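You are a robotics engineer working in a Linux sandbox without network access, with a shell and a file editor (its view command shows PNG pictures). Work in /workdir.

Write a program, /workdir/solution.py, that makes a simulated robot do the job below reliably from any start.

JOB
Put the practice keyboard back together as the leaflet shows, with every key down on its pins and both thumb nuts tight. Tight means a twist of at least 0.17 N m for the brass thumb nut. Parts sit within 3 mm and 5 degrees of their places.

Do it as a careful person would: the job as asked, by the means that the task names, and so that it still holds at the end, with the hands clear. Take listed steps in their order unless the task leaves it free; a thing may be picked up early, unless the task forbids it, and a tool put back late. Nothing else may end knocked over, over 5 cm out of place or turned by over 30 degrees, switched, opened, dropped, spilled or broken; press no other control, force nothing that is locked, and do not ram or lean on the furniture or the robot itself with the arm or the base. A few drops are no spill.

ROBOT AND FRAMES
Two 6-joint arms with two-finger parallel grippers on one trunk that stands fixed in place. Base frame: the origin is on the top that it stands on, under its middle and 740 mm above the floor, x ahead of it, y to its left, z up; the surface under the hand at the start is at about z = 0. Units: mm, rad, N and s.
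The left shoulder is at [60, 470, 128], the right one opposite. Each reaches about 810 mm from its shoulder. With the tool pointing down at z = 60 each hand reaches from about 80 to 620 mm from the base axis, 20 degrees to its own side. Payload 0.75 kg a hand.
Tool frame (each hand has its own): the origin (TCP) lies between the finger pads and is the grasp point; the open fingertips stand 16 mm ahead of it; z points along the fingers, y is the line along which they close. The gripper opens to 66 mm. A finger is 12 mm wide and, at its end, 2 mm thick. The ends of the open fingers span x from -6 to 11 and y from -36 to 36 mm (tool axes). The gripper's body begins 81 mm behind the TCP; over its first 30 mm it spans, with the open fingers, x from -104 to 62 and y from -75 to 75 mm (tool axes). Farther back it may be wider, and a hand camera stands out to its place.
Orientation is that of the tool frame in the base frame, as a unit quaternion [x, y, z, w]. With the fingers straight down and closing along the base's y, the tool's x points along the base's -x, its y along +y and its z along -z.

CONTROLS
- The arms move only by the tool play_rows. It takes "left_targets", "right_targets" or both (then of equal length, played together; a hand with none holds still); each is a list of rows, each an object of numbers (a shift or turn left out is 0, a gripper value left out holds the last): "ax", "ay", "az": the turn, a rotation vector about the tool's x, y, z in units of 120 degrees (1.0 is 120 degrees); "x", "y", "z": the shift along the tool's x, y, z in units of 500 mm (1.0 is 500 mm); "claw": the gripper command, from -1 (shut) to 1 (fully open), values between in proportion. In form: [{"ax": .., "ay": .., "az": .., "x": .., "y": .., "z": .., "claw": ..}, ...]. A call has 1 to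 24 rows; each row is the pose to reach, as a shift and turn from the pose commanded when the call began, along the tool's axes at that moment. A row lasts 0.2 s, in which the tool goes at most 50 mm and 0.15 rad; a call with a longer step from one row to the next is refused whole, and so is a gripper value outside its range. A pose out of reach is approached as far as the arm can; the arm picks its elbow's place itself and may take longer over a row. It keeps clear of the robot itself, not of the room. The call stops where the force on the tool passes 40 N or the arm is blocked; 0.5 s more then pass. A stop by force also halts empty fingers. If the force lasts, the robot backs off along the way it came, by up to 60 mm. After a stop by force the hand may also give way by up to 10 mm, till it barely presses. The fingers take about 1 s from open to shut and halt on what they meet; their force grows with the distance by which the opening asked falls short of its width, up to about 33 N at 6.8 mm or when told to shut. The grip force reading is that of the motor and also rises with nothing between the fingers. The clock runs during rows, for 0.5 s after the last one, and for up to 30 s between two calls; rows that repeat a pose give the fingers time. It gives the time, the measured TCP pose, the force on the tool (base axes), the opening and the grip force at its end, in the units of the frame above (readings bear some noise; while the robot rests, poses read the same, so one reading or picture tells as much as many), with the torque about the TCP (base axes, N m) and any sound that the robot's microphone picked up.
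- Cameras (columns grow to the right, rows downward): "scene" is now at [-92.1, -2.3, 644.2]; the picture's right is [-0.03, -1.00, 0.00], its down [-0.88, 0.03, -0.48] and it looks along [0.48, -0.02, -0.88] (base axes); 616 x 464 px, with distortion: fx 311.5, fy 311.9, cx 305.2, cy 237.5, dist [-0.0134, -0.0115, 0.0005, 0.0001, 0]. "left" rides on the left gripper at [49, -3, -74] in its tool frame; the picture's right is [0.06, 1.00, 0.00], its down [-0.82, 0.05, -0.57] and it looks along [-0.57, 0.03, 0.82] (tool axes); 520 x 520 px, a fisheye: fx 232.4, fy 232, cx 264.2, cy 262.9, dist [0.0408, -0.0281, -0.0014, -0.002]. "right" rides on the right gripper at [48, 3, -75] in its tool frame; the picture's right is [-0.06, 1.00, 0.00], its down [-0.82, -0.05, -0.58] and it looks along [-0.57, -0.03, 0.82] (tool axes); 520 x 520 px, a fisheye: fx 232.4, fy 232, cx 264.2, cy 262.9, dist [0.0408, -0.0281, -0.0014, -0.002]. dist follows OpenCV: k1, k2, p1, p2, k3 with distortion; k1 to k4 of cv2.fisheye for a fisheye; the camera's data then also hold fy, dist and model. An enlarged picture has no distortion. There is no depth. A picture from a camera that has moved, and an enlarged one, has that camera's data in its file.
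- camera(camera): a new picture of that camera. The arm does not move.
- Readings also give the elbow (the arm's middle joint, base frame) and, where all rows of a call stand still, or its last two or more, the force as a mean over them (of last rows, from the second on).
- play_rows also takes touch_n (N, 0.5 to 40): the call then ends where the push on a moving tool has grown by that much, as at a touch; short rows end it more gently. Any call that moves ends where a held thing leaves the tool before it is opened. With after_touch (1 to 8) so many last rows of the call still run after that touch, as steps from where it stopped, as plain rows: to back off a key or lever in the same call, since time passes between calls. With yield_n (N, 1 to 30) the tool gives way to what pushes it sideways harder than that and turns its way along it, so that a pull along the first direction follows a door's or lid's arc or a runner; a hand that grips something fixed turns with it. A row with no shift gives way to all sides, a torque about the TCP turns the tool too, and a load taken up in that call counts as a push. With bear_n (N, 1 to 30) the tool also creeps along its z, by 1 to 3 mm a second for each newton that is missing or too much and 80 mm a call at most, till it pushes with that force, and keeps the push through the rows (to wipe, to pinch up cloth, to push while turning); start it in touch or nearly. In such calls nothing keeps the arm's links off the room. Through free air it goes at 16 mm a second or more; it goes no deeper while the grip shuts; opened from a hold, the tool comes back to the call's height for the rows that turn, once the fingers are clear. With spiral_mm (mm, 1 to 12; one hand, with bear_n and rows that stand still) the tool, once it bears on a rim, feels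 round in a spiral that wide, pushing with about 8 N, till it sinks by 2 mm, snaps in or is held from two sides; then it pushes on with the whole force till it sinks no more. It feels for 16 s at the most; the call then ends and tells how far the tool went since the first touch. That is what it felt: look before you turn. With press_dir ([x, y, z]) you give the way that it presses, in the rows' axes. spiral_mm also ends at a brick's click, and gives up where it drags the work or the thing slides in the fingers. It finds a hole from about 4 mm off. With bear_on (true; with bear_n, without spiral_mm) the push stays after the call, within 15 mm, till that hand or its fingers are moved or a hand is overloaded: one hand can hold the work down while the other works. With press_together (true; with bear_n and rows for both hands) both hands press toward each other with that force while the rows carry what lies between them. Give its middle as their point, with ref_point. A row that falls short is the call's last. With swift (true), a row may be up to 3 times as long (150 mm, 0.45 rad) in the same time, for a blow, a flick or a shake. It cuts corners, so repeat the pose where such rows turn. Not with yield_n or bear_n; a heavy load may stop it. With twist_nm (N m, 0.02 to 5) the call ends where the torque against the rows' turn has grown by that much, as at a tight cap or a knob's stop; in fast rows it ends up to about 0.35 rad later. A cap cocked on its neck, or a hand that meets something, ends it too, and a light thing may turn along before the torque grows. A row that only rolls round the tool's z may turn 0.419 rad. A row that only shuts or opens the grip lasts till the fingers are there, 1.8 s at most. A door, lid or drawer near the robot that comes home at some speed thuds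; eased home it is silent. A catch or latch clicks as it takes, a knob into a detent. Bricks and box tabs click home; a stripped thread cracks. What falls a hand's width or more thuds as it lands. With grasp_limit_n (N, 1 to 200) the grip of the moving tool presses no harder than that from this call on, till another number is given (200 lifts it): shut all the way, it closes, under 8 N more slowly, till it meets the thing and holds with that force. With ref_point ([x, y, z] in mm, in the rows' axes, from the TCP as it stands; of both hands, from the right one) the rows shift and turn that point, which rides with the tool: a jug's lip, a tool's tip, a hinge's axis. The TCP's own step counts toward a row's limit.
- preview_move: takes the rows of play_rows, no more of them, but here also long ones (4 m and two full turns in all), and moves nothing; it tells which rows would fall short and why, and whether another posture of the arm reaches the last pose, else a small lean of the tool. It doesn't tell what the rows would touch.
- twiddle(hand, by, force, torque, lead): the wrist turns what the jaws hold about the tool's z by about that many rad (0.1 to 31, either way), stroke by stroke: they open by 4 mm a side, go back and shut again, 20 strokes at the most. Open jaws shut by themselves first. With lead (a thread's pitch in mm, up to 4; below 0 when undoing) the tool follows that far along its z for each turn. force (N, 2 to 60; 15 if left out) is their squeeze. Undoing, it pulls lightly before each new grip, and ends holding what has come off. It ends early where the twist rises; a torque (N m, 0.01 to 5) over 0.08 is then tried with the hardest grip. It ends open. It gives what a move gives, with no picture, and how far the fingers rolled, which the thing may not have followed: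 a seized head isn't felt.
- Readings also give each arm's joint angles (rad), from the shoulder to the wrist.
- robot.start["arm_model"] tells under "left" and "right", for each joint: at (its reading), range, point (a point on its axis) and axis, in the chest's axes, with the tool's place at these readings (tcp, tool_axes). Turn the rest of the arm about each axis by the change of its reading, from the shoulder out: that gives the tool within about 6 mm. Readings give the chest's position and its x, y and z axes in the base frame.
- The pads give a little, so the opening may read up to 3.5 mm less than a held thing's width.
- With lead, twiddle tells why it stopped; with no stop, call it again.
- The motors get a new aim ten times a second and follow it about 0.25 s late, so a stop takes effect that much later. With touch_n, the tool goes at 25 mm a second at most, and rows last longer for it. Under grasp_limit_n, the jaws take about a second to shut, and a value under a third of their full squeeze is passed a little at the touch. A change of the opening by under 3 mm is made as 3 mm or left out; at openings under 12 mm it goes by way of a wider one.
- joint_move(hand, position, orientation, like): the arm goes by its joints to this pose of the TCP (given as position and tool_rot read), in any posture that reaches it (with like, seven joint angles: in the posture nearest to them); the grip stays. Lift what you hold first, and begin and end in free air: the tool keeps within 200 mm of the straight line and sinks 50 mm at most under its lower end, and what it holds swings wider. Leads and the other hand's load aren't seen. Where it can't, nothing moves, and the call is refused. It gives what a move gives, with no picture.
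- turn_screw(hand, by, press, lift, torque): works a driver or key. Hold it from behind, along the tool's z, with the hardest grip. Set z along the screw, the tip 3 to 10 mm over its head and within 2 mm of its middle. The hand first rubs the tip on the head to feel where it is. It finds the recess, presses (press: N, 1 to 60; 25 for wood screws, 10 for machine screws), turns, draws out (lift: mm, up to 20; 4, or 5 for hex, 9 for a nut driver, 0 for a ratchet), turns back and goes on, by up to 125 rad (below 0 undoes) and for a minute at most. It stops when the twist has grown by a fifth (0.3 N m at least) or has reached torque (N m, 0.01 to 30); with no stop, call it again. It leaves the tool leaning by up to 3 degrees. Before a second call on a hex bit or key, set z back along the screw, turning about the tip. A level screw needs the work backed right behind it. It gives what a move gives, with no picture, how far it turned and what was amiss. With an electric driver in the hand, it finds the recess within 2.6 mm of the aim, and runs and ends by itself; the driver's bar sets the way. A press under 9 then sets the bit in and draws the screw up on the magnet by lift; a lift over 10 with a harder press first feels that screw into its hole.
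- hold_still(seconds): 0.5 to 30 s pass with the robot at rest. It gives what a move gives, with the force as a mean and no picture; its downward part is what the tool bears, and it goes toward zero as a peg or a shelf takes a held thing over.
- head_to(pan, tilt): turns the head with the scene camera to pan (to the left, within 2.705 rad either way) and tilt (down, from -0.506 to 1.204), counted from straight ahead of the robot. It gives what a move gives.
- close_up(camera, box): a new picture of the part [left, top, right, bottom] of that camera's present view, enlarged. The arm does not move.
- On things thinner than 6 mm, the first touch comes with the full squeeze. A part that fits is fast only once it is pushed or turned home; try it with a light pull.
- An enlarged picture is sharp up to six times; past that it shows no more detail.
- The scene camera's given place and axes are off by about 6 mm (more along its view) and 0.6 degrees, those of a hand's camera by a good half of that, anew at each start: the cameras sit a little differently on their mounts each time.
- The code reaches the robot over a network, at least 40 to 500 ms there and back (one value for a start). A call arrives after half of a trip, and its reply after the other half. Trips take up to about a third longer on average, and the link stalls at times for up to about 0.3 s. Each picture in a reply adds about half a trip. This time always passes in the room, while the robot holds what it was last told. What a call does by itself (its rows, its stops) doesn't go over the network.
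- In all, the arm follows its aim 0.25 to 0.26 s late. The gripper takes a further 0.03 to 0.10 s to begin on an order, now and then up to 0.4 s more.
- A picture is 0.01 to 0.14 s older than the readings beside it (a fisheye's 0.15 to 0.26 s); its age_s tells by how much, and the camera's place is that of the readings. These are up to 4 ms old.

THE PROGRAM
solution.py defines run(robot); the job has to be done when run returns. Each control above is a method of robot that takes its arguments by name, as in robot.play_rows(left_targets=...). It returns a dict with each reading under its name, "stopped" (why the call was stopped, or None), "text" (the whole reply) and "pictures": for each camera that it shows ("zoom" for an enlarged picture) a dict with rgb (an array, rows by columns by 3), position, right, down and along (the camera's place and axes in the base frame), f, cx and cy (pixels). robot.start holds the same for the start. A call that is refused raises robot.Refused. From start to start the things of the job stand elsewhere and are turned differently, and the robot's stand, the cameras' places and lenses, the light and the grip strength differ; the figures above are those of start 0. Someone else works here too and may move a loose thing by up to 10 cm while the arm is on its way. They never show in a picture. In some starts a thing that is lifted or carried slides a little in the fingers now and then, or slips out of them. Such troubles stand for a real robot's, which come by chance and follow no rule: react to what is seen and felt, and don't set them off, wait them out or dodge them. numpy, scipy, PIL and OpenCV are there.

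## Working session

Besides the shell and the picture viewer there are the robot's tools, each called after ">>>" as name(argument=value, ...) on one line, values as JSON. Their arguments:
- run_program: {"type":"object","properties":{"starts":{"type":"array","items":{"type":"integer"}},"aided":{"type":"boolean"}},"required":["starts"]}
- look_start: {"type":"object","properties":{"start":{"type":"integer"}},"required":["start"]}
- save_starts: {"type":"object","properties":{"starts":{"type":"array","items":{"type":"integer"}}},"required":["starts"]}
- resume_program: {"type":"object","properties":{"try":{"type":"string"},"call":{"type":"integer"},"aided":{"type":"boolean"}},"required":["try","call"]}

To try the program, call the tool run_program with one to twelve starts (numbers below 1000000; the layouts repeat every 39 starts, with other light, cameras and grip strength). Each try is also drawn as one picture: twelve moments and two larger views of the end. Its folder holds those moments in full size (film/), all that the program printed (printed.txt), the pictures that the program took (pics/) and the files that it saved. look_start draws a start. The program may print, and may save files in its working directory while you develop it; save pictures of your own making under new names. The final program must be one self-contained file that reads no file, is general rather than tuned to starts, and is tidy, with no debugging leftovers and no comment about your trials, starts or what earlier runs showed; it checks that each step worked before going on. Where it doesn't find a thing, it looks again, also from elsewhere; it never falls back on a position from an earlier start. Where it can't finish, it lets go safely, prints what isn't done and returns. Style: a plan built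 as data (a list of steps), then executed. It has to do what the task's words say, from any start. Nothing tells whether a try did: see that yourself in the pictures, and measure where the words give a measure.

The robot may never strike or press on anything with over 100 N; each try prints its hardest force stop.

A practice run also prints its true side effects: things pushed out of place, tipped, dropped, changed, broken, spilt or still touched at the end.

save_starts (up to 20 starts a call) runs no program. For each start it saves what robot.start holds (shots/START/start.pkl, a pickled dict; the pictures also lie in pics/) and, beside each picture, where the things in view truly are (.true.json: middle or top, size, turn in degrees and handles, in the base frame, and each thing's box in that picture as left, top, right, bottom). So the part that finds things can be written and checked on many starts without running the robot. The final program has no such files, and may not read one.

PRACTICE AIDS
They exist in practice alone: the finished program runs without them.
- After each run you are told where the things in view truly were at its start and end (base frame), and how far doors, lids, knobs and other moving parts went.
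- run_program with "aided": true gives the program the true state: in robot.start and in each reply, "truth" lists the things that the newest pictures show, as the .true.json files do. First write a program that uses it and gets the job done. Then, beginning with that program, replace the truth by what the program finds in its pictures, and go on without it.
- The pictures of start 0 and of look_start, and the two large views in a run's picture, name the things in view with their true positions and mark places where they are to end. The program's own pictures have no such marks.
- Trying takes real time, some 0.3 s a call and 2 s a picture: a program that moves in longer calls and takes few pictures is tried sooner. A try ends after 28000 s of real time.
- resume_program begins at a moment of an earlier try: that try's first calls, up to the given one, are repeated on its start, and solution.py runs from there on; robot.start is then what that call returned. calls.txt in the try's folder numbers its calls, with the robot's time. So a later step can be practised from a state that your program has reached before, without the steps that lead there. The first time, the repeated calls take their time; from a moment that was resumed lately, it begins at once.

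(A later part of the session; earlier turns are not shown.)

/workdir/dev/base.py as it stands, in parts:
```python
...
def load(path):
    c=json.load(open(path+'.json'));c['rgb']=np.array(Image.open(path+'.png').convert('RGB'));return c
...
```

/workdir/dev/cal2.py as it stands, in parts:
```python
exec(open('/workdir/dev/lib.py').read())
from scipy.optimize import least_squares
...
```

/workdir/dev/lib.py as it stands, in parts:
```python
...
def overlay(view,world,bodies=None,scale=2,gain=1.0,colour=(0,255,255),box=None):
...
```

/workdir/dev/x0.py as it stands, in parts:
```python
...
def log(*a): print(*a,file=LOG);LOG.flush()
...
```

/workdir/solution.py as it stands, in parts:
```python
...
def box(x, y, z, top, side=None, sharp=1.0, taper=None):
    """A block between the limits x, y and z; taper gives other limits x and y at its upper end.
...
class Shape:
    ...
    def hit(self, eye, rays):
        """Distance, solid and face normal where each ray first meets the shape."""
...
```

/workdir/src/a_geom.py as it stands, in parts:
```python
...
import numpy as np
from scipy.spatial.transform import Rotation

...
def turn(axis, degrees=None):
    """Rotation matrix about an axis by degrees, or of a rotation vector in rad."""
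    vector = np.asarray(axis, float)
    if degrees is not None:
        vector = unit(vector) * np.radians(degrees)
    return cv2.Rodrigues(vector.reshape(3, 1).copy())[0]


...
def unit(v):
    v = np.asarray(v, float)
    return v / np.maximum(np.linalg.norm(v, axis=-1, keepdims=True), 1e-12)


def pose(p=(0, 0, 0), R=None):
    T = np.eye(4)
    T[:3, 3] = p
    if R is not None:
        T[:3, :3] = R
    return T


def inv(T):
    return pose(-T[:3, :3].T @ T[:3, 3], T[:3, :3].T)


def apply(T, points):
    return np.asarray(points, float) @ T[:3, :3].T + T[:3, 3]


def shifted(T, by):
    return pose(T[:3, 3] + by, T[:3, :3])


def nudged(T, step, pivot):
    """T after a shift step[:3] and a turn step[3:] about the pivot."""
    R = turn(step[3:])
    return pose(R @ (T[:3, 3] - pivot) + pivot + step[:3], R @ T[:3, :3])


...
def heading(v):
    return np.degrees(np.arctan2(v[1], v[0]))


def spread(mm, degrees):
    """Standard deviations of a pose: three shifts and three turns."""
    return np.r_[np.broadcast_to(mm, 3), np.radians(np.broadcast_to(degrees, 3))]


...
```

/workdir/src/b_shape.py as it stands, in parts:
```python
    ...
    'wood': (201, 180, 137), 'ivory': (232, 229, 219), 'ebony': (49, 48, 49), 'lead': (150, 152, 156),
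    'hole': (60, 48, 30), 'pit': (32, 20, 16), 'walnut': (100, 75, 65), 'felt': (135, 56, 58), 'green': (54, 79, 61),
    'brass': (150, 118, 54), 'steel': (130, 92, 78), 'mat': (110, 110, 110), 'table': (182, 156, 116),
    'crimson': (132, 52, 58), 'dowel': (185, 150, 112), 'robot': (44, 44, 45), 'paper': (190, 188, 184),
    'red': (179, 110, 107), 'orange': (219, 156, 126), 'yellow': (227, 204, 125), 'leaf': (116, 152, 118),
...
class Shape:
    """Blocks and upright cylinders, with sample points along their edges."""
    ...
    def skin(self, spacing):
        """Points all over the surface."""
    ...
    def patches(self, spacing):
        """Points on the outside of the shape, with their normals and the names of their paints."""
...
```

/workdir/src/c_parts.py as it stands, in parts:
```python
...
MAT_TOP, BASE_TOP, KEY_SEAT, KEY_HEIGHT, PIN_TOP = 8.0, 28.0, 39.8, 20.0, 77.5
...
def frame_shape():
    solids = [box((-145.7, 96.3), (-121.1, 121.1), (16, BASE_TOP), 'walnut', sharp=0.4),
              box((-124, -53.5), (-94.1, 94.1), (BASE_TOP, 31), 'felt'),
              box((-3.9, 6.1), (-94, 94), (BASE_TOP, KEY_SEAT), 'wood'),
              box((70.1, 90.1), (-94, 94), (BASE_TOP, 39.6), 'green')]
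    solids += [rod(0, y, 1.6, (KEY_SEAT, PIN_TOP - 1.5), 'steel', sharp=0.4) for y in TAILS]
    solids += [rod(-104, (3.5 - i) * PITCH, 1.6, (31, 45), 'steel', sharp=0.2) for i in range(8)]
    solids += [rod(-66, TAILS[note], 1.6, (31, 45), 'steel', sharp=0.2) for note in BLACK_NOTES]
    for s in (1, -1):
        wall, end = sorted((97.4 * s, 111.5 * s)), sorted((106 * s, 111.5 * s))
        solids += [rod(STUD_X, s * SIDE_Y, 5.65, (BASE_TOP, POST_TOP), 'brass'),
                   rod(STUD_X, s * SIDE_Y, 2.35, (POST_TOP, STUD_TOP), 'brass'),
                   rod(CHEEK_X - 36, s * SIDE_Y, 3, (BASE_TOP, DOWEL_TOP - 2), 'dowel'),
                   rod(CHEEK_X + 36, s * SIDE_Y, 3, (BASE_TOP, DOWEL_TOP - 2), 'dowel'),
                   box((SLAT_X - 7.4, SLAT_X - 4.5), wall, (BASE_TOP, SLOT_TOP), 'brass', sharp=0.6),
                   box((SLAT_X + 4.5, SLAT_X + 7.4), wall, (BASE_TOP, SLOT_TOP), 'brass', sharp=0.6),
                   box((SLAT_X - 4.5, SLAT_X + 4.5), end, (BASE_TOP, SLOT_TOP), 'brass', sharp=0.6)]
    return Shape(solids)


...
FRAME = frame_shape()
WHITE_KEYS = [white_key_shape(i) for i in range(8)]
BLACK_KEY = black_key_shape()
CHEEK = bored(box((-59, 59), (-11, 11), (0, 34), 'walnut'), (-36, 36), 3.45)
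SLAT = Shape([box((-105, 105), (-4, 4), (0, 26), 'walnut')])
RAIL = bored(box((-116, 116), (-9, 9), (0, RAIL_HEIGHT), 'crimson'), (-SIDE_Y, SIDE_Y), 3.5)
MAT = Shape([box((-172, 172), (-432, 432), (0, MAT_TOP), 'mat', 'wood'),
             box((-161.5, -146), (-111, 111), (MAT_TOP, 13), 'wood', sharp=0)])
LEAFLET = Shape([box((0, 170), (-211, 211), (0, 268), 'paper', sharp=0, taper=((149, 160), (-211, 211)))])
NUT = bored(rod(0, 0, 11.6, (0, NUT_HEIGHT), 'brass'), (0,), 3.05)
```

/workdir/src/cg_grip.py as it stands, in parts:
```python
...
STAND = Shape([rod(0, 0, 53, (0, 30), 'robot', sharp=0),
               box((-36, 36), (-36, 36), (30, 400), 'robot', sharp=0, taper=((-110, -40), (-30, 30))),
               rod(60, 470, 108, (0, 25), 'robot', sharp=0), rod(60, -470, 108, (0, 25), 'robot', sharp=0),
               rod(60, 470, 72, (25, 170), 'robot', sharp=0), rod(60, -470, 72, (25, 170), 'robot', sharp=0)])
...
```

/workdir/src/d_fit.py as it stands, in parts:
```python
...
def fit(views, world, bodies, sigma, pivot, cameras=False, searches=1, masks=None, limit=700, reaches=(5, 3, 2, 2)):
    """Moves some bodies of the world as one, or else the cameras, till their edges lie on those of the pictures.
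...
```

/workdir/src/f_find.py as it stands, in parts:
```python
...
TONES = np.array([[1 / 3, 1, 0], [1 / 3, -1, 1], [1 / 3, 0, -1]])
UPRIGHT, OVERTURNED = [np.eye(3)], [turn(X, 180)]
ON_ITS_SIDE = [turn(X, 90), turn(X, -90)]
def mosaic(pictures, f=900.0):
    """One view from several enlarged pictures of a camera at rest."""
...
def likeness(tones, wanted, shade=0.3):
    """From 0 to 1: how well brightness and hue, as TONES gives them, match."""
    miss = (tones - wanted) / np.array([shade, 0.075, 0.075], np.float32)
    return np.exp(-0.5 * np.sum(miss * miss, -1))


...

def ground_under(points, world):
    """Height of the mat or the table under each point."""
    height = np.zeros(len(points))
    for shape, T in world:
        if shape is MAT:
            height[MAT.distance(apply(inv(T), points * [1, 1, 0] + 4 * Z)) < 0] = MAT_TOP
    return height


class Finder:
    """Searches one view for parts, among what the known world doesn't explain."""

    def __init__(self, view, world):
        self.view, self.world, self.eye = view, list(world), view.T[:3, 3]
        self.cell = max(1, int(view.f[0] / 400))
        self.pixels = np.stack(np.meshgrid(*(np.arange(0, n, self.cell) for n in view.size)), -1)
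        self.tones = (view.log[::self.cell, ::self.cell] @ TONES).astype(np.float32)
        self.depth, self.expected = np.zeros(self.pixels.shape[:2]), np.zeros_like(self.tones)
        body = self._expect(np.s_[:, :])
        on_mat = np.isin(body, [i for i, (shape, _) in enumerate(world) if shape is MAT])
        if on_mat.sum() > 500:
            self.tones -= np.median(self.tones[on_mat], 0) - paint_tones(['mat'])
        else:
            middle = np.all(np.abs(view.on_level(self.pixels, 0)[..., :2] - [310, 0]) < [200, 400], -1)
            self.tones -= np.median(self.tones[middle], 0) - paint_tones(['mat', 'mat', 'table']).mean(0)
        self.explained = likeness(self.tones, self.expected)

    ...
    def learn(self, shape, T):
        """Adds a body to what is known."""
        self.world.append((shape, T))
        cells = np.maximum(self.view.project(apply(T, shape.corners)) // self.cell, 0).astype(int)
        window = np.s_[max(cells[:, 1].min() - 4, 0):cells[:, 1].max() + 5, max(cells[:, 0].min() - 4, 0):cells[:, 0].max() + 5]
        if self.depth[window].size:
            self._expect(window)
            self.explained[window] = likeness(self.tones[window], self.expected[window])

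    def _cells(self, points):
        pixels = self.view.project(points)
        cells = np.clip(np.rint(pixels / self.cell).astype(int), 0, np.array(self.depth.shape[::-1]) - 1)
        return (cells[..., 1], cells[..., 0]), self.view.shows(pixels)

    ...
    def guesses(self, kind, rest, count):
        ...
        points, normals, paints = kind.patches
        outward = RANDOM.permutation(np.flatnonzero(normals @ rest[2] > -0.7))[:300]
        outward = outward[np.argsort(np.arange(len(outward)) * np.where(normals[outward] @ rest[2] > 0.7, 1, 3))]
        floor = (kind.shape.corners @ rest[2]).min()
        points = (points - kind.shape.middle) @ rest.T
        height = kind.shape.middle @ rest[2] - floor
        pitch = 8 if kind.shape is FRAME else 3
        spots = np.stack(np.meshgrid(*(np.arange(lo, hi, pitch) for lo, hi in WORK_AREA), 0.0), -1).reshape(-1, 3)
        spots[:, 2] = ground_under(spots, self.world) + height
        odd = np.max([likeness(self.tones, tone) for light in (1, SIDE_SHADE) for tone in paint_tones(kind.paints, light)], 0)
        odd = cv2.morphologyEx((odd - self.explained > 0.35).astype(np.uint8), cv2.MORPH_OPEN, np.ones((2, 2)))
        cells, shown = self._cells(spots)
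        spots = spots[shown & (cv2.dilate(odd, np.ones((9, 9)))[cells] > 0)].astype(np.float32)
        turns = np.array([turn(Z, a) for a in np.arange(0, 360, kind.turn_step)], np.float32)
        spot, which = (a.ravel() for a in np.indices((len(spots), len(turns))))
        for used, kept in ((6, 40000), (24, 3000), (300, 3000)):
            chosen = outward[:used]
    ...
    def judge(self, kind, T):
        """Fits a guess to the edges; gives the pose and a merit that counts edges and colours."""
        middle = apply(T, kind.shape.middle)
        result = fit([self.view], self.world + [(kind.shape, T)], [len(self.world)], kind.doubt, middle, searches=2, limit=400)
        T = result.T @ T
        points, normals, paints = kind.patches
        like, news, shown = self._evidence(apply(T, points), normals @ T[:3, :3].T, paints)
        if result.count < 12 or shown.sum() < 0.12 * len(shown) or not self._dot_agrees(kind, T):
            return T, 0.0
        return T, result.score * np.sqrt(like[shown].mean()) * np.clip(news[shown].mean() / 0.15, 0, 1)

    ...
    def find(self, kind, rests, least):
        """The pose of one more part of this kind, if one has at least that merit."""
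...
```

```bash
cd /workdir && python - <<'E'
import re
s=open('src/c_parts.py').read()
s=s.replace("""    solids = [box((-145.7, 96.3), (-121.1, 121.1), (16, BASE_TOP), 'walnut', sharp=0.4),
""","""    solids = [box((-145.7, 96.3), (-121.1, 121.1), (16, BASE_TOP), 'walnut', sharp=0.4),
              box((-135, 86), (-111, 111), (0, 16), 'pit', sharp=0),
""")
s=s.rstrip()+'''


class Kind:
    """One sort of part: its model, where along it the fingers may take it, and the turns that leave it alike."""

    def __init__(self, name, shape, stations=(), alike=(), spacing=6, turn_step=4):
        self.name, self.shape, self.stations, self.turn_step = name, shape, stations, turn_step
        self.round = shape.round[0]
        self.alike = [pose(shape.middle, R) @ pose(-shape.middle) for R in (np.eye(3), *alike)]
        self.patches, self.skin = shape.patches(spacing), shape.skin(spacing)
        names, counts = np.unique(self.patches[2], return_counts=True)
        self.paints = names[counts > 0.08 * counts.sum()]


HALF_TURNS = [turn(axis, 180) for axis in (Z, X, Y)]
KEY_FRAME = Kind('key frame', FRAME, spacing=12, turn_step=6)
KEYS = {name: Kind(f'white key {name}', shape, (-40, -30, -62, 25, 45))
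        for name, shape in zip(('C', 'D', 'E', 'F', 'G', 'A', 'B', 'top C'), WHITE_KEYS)}
BLACK = Kind('black key', BLACK_KEY, (-40, -30, -62, 25, 45))
CHEEKS = Kind('cheek', CHEEK, (0, -18, 18, -36, 36), HALF_TURNS, turn_step=6)
FRONT_SLAT = Kind('front slat', SLAT, (0, -25, 25, -50, 50), HALF_TURNS, turn_step=3)
RED_RAIL = Kind('red rail', RAIL, (0, -25, 25, -50, 50), HALF_TURNS[:1], turn_step=3)
NUTS = Kind('thumb nut', NUT, (0,), HALF_TURNS[1:2], spacing=2.5, turn_step=15)


'''
open('src/c_parts.py','w').write(s)
s=open('src/a_geom.py').read()
s=s.replace("from scipy.spatial.transform import Rotation","from scipy.optimize import least_squares, linprog\nfrom scipy.spatial.transform import Rotation")
open('src/a_geom.py','w').write(s)
s=open('src/f_find.py').read()
a=s.index('def ground_under');b=s.index('class Finder')
s=s[:a]+'''def ground_under(points, world):
    """Height of the highest body, or of the table, at each point's place."""
    eye = np.r_[points[:, :2].mean(0), 1e6]
    rays = unit(points * [1, 1, 0] - eye)
    depth = np.min([np.full(len(points), np.inf)] + [shape.hit(apply(inv(T), eye), rays @ T[:3, :3])[0] for shape, T in world], 0)
    return np.where(np.isfinite(depth), eye[2] + depth * rays[:, 2], 0)


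def resting(kind, T, supports):
    """The pose in which a part comes to rest when it is let down from T onto these bodies."""
    for _ in range(2):
        points, weight = apply(T, kind.skin), apply(T, kind.shape.middle * [0, 0, 1])
        arms = np.c_[np.ones(len(points)), points[:, :2] - weight[:2]]
        need = ground_under(points, supports) - points[:, 2]
        low = need > need.max() - 40
        lift, along_x, along_y = linprog([1, 0, 0], -arms[low], -need[low], bounds=[(None, None), (-0.3, 0.3), (-0.3, 0.3)]).x
        T = nudged(T, np.array([0, 0, lift, along_y, -along_x, 0]), weight)
    return T


'''+s[b:]
s=s.replace("spots[:, 2] = ground_under(spots, self.world) + height","spots[:, 2] = ground_under(spots, self.supports) + height")
s=s.replace("""        self.cell = max(""","""        self.supports = [body for body in world if body[0] is MAT]
        self.cell = max(""")
s=s.replace("""        middle = apply(T, kind.shape.middle)
        result = fit([self.view], self.world + [(kind.shape, T)], [len(self.world)], kind.doubt, middle, searches=2, limit=400)
""","""        middle, doubt = apply(T, kind.shape.middle), spread((6, 6, 0.1), (0.05, 0.05, 3))
        if kind is not KEY_FRAME:
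            T = resting(kind, T, self.supports)
            rise = apply(T, kind.shape.middle)[2] - middle[2]
            T = resting(kind, shifted(T, (self.eye - middle) * [1, 1, 0] * rise / (self.eye - middle)[2]), self.supports)
            middle, doubt = apply(T, kind.shape.middle), spread((3, 3, 2), (2, 2, 12 if kind.round else 2.5))
        result = fit([self.view], self.world + [(kind.shape, T)], [len(self.world)], doubt, middle, searches=2, limit=400)
""")
s=s.replace("""        return T, result.score * np.sqrt(like[shown].mean())""","""        self.debug = (result.score, result.count, like[shown].mean(), news[shown].mean())
        return T, result.score * np.sqrt(like[shown].mean())""")
open('src/f_find.py','w').write(s)
E
cat > /tmp/a.py <<'E'
exec(open('/workdir/dev/lib.py').read())
K=list(KEYS.values())+[BLACK]*5+[RED_RAIL,CHEEKS,CHEEKS,FRONT_SLAT,NUTS,NUTS]
for s in map(int,sys.argv[1:]):
    p,t,st=pickle.load(open(f'runs/015_start{s}/rec.pkl','rb'));v=mosaic(t);t0=time.time()
    F=Finder(v,[(STAND,np.eye(4))]);T,m=F.find(KEY_FRAME,UPRIGHT,0);print(s,'frame',T[:3,3],round(heading(T[:3,0]),2),round(m,2),np.array(F.debug),round(time.time()-t0))
    W=[(FRAME,T),(MAT,T@pose((-63,0,0))),(LEAFLET,T@pose((128,0,0))),(STAND,np.eye(4))]
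    f=fit([v],W,[0],spread(8,.6),T[:3,3],cameras=True,searches=2);a=f.score
    f=fit([v],W,[1],spread((5,5,.1),(.02,.02,1)),W[1][1][:3,3],searches=2);W[1]=(MAT,f.T@W[1][1]);b=f.score
    f=fit([v],W,[0,1],spread(3,.3),T[:3,3],cameras=True,searches=1);print(np.array([a,b,f.score]),(inv(T)@W[1][1])[:3,3])
    F=Finder(v,W);todo=list(K)
    for rests,least in ((UPRIGHT,.5),(UPRIGHT+ON_ITS_SIDE,.1)):
        for k in list(todo):
            t0=time.time();T,m=F.find(k,rests,least)
            if T is not None:
                F.judge(k,T);pp,nn,pa=k.patches;cells,sh=F._cells(apply(T,pp));up=(nn@T[2,:3]>.7)&(pa==k.paints[-1])
                F.learn(k.shape,T);todo.remove(k);c=apply(T,k.shape.middle);tr=min(st['truth'],key=lambda t:np.linalg.norm(t['centre']-c))
                if least<.5 or 'key' not in k.name:print(' ',k.name,round(m,2),np.array(F.debug),c.round(),T[2,:3],(c-tr['centre']).round(),round(time.time()-t0,1),(np.exp(np.median(F.tones[cells][up],0)@np.linalg.inv(TONES))-14).round())
    print('missing',[k.name for k in todo])
    Image.fromarray(overlay(v,F.world,None,1,1.3)).save(f'pics/f{s}.png')
E
(python /tmp/a.py 0 2 8 > /tmp/o1 2>&1 & OMP_NUM_THREADS=1 python /tmp/a.py 17 26 28 >/tmp/o2 2>&1; wait); cat /tmp/o1 /tmp/o2
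```

```text
numpy/_core/fromnumeric.py:3860: RuntimeWarning: Mean of empty slice.
  return _methods._mean(a, axis=axis, dtype=dtype,
numpy/_core/_methods.py:136: RuntimeWarning: invalid value encountered in divide
  ret = um.true_divide(
0 frame [396.67 -63.15   0.  ] 0.61 0.23 [  0.27 400.     0.2    0.14] 2
[0.72 0.76 0.72] [-65.3   -2.97   0.02]
  cheek 0.69 [  0.88 121.     0.61   0.61] [ 424. -471.   24.] [0.01 0.02 1.  ] [-1.  7. -1.] 0.7 [111.  79.  66.]
  white key D 0.27 [  0.37 129.     0.62   0.14] [ 548. -317.    9.] [-0.02  1.    0.01] [ 5. 91.  0.] 6.4 [227. 204. 165.]
  red rail 0.34 [  0.67 206.     0.26   0.26] [219. -65.  12.] [ 0.02 -0.04  1.  ] [34.  5. -9.] 3.7 [142.  67.  71.]
  cheek 0.49 [  0.84 111.     0.35   0.33] [524. 263.  16.] [-0.01  0.    1.  ] [-9.  8. -1.] 2.6 [105.  78.  69.]
  front slat 0.42 [  0.68 182.     0.37   0.36] [178. -64.  25.] [-0.01  0.05  1.  ] [-7.  6.  4.] 2.8 [105.  83.  75.]
  thumb nut 0.47 [ 0.84 38.    0.32  0.32] [301. 344.  14.] [0.   0.01 1.  ] [-35. 152.  -8.] 2.0 [166. 133.  69.]
  thumb nut 0.23 [ 0.42 29.    0.24  0.23] [ 307. -471.   19.] [-0.1 -1.  -0. ] [-118.    7.   -6.] 2.0 [nan nan nan]
missing []
2 frame [411.61 -20.57   0.01] -0.22 0.22 [  0.11 400.     0.15   0.09] 2
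[0.67 0.61 0.63] [-65.51   1.69   0.01]
  cheek 0.76 [  0.89 117.     0.73   0.72] [436. 388.  24.] [ 0.02 -0.02  1.  ] [11. -0. -1.] 0.8 [106.  80.  71.]
  cheek 0.66 [  0.89 121.     0.55   0.54] [ 433. -429.   24.] [0.02 0.02 1.  ] [ 8. -1. -1.] 0.6 [118.  86.  70.]
  black key 0.25 [  0.36 304.     0.49   0.32] [ 175. -264.   24.] [0.1  0.06 0.99] [ 22. -13.   2.] 7.2 [235. 212. 168.]
  black key 0.11 [  0.18 122.     0.37   0.31] [196. 622.   7.] [ 0.03 -1.   -0.  ] [-229.  234.  -18.] 7.3 [52. 54. 56.]
  red rail 0.31 [  0.62 197.     0.24   0.24] [227. -21.  17.] [-0.   -0.99  0.17] [101.  32.  13.] 3.0 [138.  64.  67.]
  front slat 0.61 [  0.76 199.     0.64   0.63] [136. -53.   3.] [-0.01 -1.    0.02] [10.  0. -1.] 3.1 [99. 73. 62.]
  thumb nut 0.24 [ 0.46 30.    0.29  0.28] [294. 371.  19.] [-0.1 -1.  -0. ] [-131.  -17.   -6.] 2.0 [nan nan nan]
  thumb nut 0.19 [ 0.28 28.    0.29  0.29] [ 280. -594.   12.] [ 0.1 -1.  -0. ] [-145. -166.  -13.] 1.9 [nan nan nan]
missing []
8 frame [412.4  -14.29   0.01] -0.44 0.3 [  0.48 400.     0.38   0.29] 2
[0.68 0.62 0.65] [-65.09  -1.95  -0.  ]
  cheek 0.72 [  0.9  114.     0.63   0.63] [439. 394.  24.] [ 0.02 -0.01  1.  ] [14.  6. -1.] 0.7 [107.  84.  79.]
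  cheek 0.62 [  0.82 116.     0.56   0.56] [ 433. -422.   24.] [-0.02 -0.02  1.  ] [ 8.  6. -1.] 0.6 [99. 70. 57.]
  red rail 0.41 [  0.86 240.     0.23   0.23] [ 125. -147.    5.] [-0.01  0.03  1.  ] [ -60. -127.  -16.] 2.3 [140.  63.  65.]
  front slat 0.44 [  0.75 186.     0.34   0.33] [194. -12.  26.] [ 0.   -0.06  1.  ] [9. 8. 5.] 2.5 [89. 68. 62.]
  thumb nut 0.15 [ 0.26 27.    0.38  0.38] [ 280. -585.   12.] [-0.1 -1.   0. ] [-145. -157.  -13.] 2.1 [nan nan nan]
  thumb nut 0.16 [ 0.26 42.    0.39  0.38] [ 358. -512.    6.] [-0. -0.  1.] [-67. -84. -19.] 1.9 [149. 121.  57.]
missing ['black key']
numpy/_core/fromnumeric.py:3860: RuntimeWarning: Mean of empty slice.
  return _methods._mean(a, axis=axis, dtype=dtype,
numpy/_core/_methods.py:136: RuntimeWarning: invalid value encountered in divide
  ret = um.true_divide(
17 frame [398.49  33.41  -0.01] -0.2 0.39 [  0.15 400.     0.23   0.16] 1
[0.7  0.64 0.65] [-65.41  -2.91   0.  ]
  cheek 0.65 [  0.85 110.     0.58   0.57] [ 421. -375.   24.] [-0.   -0.02  1.  ] [-4.  3. -1.] 0.8 [113.  83.  69.]
  cheek 0.55 [  0.81 102.     0.45   0.4 ] [463. 453.  21.] [ 0. -0.  1.] [-1.  5. -4.] 0.9 [102.  77.  68.]
  thumb nut 0.51 [ 0.74 37.    0.49  0.49] [ 367. -317.   14.] [ 0. -0.  1.] [-58.  61. -11.] 0.9 [175. 130.  62.]
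  white key A 0.62 [  0.81 198.     0.58   0.37] [ 521. -352.   13.] [-0.   -0.01  1.  ] [-4.  3. -1.] 5.9 [221. 192. 144.]
  black key 0.17 [ 0.29 70.    0.46 -0.02] [158. 506.  20.] [0.05 0.   1.  ] [ 10. 251.  -1.] 7.4 [176. 150. 111.]
  red rail 0.29 [  0.7  204.     0.18   0.18] [221.  37.  11.] [-0.01  0.08  1.  ] [ 36.   7. -10.] 2.1 [119.  56.  57.]
  front slat 0.38 [  0.68 184.     0.31   0.31] [180.  34.  26.] [ 0.   -0.05  1.  ] [-5.  4.  5.] 2.4 [88. 69. 62.]
  thumb nut 0.42 [ 0.82 46.    0.27  0.23] [261. 460.  14.] [-0.   -0.01  1.  ] [-75. 168.  -8.] 2.1 [130. 106.  54.]
missing []
26 frame [398.14 -19.26   0.01] 0.87 0.27 [  0.45 400.     0.34   0.23] 1
[0.69 0.66 0.68] [-65.35  -3.57   0.  ]
  cheek 0.65 [  0.89 121.     0.54   0.54] [ 428. -428.   24.] [0.01 0.01 1.  ] [ 3.  0. -1.] 0.6 [113.  80.  64.]
  black key 0.17 [ 0.28 81.    0.42  0.42] [154. 619.  15.] [0.02 0.   1.  ] [-93. 402.  -9.] 7.6 [44. 42. 43.]
  red rail 0.34 [  0.7  215.     0.24   0.24] [221. -22.  13.] [ 0.01 -0.04  1.  ] [ 78. 175.  -7.] 2.4 [133.  61.  63.]
  cheek 0.49 [  0.77 112.     0.39   0.39] [536. 378.  10.] [ 0.02 -1.   -0.01] [-11.   2.  -1.] 2.5 [82. 59. 50.]
  front slat 0.37 [  0.7  202.     0.3    0.26] [ 142. -200.   19.] [-0.03  0.02  1.  ] [-1. -3. -1.] 2.3 [101.  74.  63.]
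  thumb nut 0.19 [ 0.37 35.    0.32  0.31] [347. 393.  19.] [ 0.1  1.  -0. ] [ 11. 151.  -3.] 1.9 [nan nan nan]
  thumb nut 0.19 [ 0.33 35.    0.32  0.3 ] [ 319. -588.    9.] [ 0.1 -1.   0. ] [-106. -160.  -16.] 2.0 [nan nan nan]
missing []
28 frame [396.36  76.75  -0.  ] -0.14 0.37 [  0.34 400.     0.26   0.2 ] 1
[0.63 0.61 0.62] [-65.44   2.2   -0.  ]
  cheek 0.69 [  0.91 121.     0.58   0.57] [420. 488.  25.] [-0.02  0.02  1.  ] [-5. -0. -0.] 0.7 [112.  91.  83.]
  cheek 0.53 [  0.82 103.     0.41   0.39] [ 493. -327.   24.] [-0.03 -0.01  1.  ] [-7. -2. -1.] 0.8 [107.  81.  72.]
  black key 0.14 [  0.3  212.     0.24   0.24] [ 573. -543.   17.] [-0.02  0.01  1.  ] [  73. -218.   -8.] 6.8 [54. 55. 58.]
  red rail 0.26 [  0.61 226.     0.16   0.16] [ 140. -168.    9.] [-0.04 -0.08  1.  ] [-97. -11. -15.] 1.8 [138.  64.  66.]
  front slat 0.45 [  0.73 183.     0.39   0.38] [178.  75.  26.] [-0.01  0.04  1.  ] [-7. -5.  5.] 2.5 [80. 61. 55.]
  thumb nut 0.44 [ 0.74 38.    0.37  0.37] [ 350. -341.   14.] [ 0. -0.  1.] [-150.  -16.  -11.] 1.9 [125.  94.  46.]
  thumb nut 0.18 [ 0.29 25.    0.33  0.31] [ 298. -481.   12.] [0.1 1.  0. ] [-202. -156.  -13.] 2.0 [nan nan nan]
missing []
```

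```bash
cd /workdir && python - <<'E'
s=open('src/b_shape.py').read()
s=s.replace("'crimson': (132, 52, 58)","'crimson': (137, 63, 66)").replace("'walnut': (100, 75, 65)","'walnut': (103, 77, 66)").replace("'brass': (150, 118, 54)","'brass': (150, 117, 55)")
open('src/b_shape.py','w').write(s)
s=open('src/c_parts.py').read()
s=s.replace("""MAT = Shape([box((-172, 172), (-432, 432), (0, MAT_TOP), 'mat', 'wood'),
             box((-161.5, -146), (-111, 111), (MAT_TOP, 13), 'wood', sharp=0)])
""","""MAT = Shape([box((-172, 172), (-432, 432), (0, MAT_TOP), 'mat', 'wood')])
TRAY = Shape([box((x, x + 2), (-111, 111), (MAT_TOP, 13), 'wood', sharp=0) for x in (-161, -146)])
""")
open('src/c_parts.py','w').write(s)
s=open('src/f_find.py').read()
s=s.replace("""    miss = (tones - wanted) / np.array([shade, 0.075, 0.075], np.float32)
    return np.exp(-0.5 * np.sum(miss * miss, -1))
""","""    miss = np.square(tones - wanted)
    hue = 0.07 + 0.1 * np.hypot(wanted[..., 1], wanted[..., 2])
    return np.exp(-0.5 * (miss[..., 0] / shade ** 2 + (miss[..., 1] + miss[..., 2]) / hue ** 2))
""")
s=s.replace("""        on_mat = np.isin(""","""        self.plain = np.zeros(body.shape, np.float32)
        if self.supports:
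            width = int(45 * view.f[0] / self.cell / self.eye[2]) * 2 + 1
            around = cv2.medianBlur(np.ascontiguousarray(view.rgb[::self.cell, ::self.cell]), min(width, 151))
            self.plain = likeness(self.tones, (np.log(around + 14.0) @ TONES).astype(np.float32))
        on_mat = np.isin(""")
s=s.replace("self.explained = likeness(self.tones, self.expected)","self.explained = np.maximum(self.plain, likeness(self.tones, self.expected))")
s=s.replace("self.explained[window] = likeness(self.tones[window], self.expected[window])","self.explained[window] = np.maximum(self.plain[window], likeness(self.tones[window], self.expected[window]))")
s=s.replace("spread((6, 6, 0.1), (0.05, 0.05, 3))","spread((6, 6, 5), (0.6, 0.6, 3))")
open('src/f_find.py','w').write(s)
s=open('/tmp/a.py').read()
s=s.replace("    W=[(FRAME,T),(MAT,T@pose((-63,0,0))),","    P=pose(T[:3,3]*[1,1,0],turn(Z,heading(T[:3,0])));v.T=P@inv(T)@v.T;T=P\n    W=[(FRAME,T),(MAT,T@pose((-65,0,0))),")
s=s.replace("F=Finder(v,W);","W.append((TRAY,W[1][1]));F=Finder(v,W);")
s=s.replace("&(pa==k.paints[-1])","").replace("if least<.5 or 'key' not in k.name","if least<.5")
open('/tmp/a.py','w').write(s)
E
export OMP_NUM_THREADS=1 OPENBLAS_NUM_THREADS=1; (python /tmp/a.py 0 2 8 > /tmp/o1 2>&1 & python /tmp/a.py 17 26 28 >/tmp/o2 2>&1; wait); cat /tmp/o1 /tmp/o2
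```

```text
numpy/_core/fromnumeric.py:3860: RuntimeWarning: Mean of empty slice.
  return _methods._mean(a, axis=axis, dtype=dtype,
numpy/_core/_methods.py:136: RuntimeWarning: invalid value encountered in divide
  ret = um.true_divide(
0 frame [403.84 -64.97  -9.8 ] 0.47 0.44 [  0.09 400.     0.23   0.15] 1
[0.71 0.76 0.74] [-65.26  -2.98   0.03]
  front slat 0.49 [  0.69 180.     0.51   0.33] [187. -66.  21.] [-0.01 -0.05  1.  ] [2. 4. 0.] 2.1 [104.  82.  74.]
missing ['white key D']
2 frame [406.59 -20.16   7.72] -0.4 0.43 [  0.37 400.     0.34   0.23] 1
[0.67 0.61 0.63] [-65.37  -2.09   0.  ]
  black key 0.42 [  0.62 328.     0.44   0.18] [157. 221.  21.] [-0.06 -0.13  0.99] [ 6.  2. -1.] 3.8 [146. 136. 128.]
  black key 0.47 [  0.63 250.     0.57   0.42] [ 156. -250.   22.] [0.07 0.06 1.  ] [3. 1. 0.] 3.6 [147. 135. 121.]
  front slat 0.64 [  0.75 200.     0.72   0.64] [131. -52.   3.] [-0.01  1.   -0.02] [ 5.  1. -1.] 2.3 [99. 73. 62.]
  thumb nut 0.36 [ 0.61 33.    0.34  0.34] [ 532. -353.    6.] [0. 0. 1.] [ 47. -71. -16.] 1.6 [237. 185.  93.]
missing []
8 frame [407.66 -13.87   6.2 ] -0.37 0.45 [  0.13 400.     0.34   0.25] 1
[0.64 0.62 0.65] [-65.13   2.83  -0.  ]
  white key D 0.72 [  0.85 225.     0.71   0.44] [ 487. -276.   22.] [ 0.   -0.01  1.  ] [ 2.  6. -0.] 4.2 [225. 219. 208.]
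  white key F 0.72 [  0.86 225.     0.71   0.43] [486. 247.  22.] [0.   0.02 1.  ] [ 6.  5. -0.] 3.7 [221. 218. 210.]
  black key 0.55 [  0.67 288.     0.68   0.26] [137. 192.  20.] [-0.07  0.02  1.  ] [ 7.  8. -1.] 3.5 [160. 149. 133.]
  thumb nut 0.2 [ 0.47 21.    0.21  0.19] [ 517. -461.   11.] [ 0.1 -1.   0. ] [ 92. -33. -14.] 1.6 [nan nan nan]
missing []
numpy/_core/fromnumeric.py:3860: RuntimeWarning: Mean of empty slice.
  return _methods._mean(a, axis=axis, dtype=dtype,
numpy/_core/_methods.py:136: RuntimeWarning: invalid value encountered in divide
  ret = um.true_divide(
17 frame [399.24  33.38  -1.42] -0.29 0.48 [  0.65 400.     0.49   0.37] 1
[0.69 0.63 0.66] [-65.46   1.89   0.01]
  front slat 0.39 [  0.71 182.     0.44   0.25] [182.  34.  21.] [-0.01 -0.01  1.  ] [-3.  4. -0.] 2.2 [86. 67. 60.]
missing []
26 frame [393.24 -19.25   6.99] 0.36 0.46 [  0.08 400.     0.26   0.15] 1
[0.68 0.68 0.69] [-65.27  -2.53  -0.  ]
  white key D 0.73 [  0.88 220.     0.68   0.48] [ 477. -280.   21.] [-0. -0.  1.] [-8.  2. -1.] 4.6 [252. 241. 223.]
  white key F 0.72 [  0.88 229.     0.68   0.39] [469. 243.  21.] [-0.01  0.02  1.  ] [-11.   1.  -1.] 4.3 [213. 208. 194.]
  cheek 0.52 [  0.78 112.     0.43   0.41] [535. 378.  10.] [ 0.02 -1.   -0.01] [-12.   2.  -1.] 2.2 [81. 59. 50.]
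  front slat 0.41 [  0.67 199.     0.37   0.32] [ 136. -198.   19.] [-0.03  0.01  1.  ] [-7. -1. -1.] 2.1 [101.  74.  63.]
  thumb nut 0.23 [ 0.34 33.    0.45  0.18] [ 308. -585.   10.] [ 0.1 -1.  -0. ] [-117. -157.  -15.] 1.6 [nan nan nan]
missing ['black key']
28 frame [398.5   77.44  -3.37] -0.3 0.44 [  0.31 400.     0.37   0.28] 1
[0.59 0.58 0.61] [-65.23  -2.01  -0.  ]
  thumb nut 0.32 [ 0.46 42.    0.45  0.44] [310. 487.  15.] [ 0.01 -0.    1.  ] [-115.   -1.  -10.] 1.6 [190. 149.  80.]
missing []
```

```bash
cd /workdir && python - <<'E'
from PIL import Image
import numpy as np
a=Image.open('pics/f0.png');b=Image.open('pics/f8.png');c=Image.open('pics/f26.png');d=Image.open('pics/f28.png')
M=Image.new('RGB',(1500,1000))
M.paste(a.crop((1250,100,1750,350)).resize((750,375)),(0,0));M.paste(b.crop((1250,100,1750,350)).resize((750,375)),(750,0))
M.paste(c.crop((1250,100,1750,350)).resize((750,375)),(0,375));M.paste(d.crop((250,100,750,400)).resize((625,375)),(750,375))
M.crop((0,0,1500,750)).save('pics/tmp.png')
E
```

```text
(no output)
```

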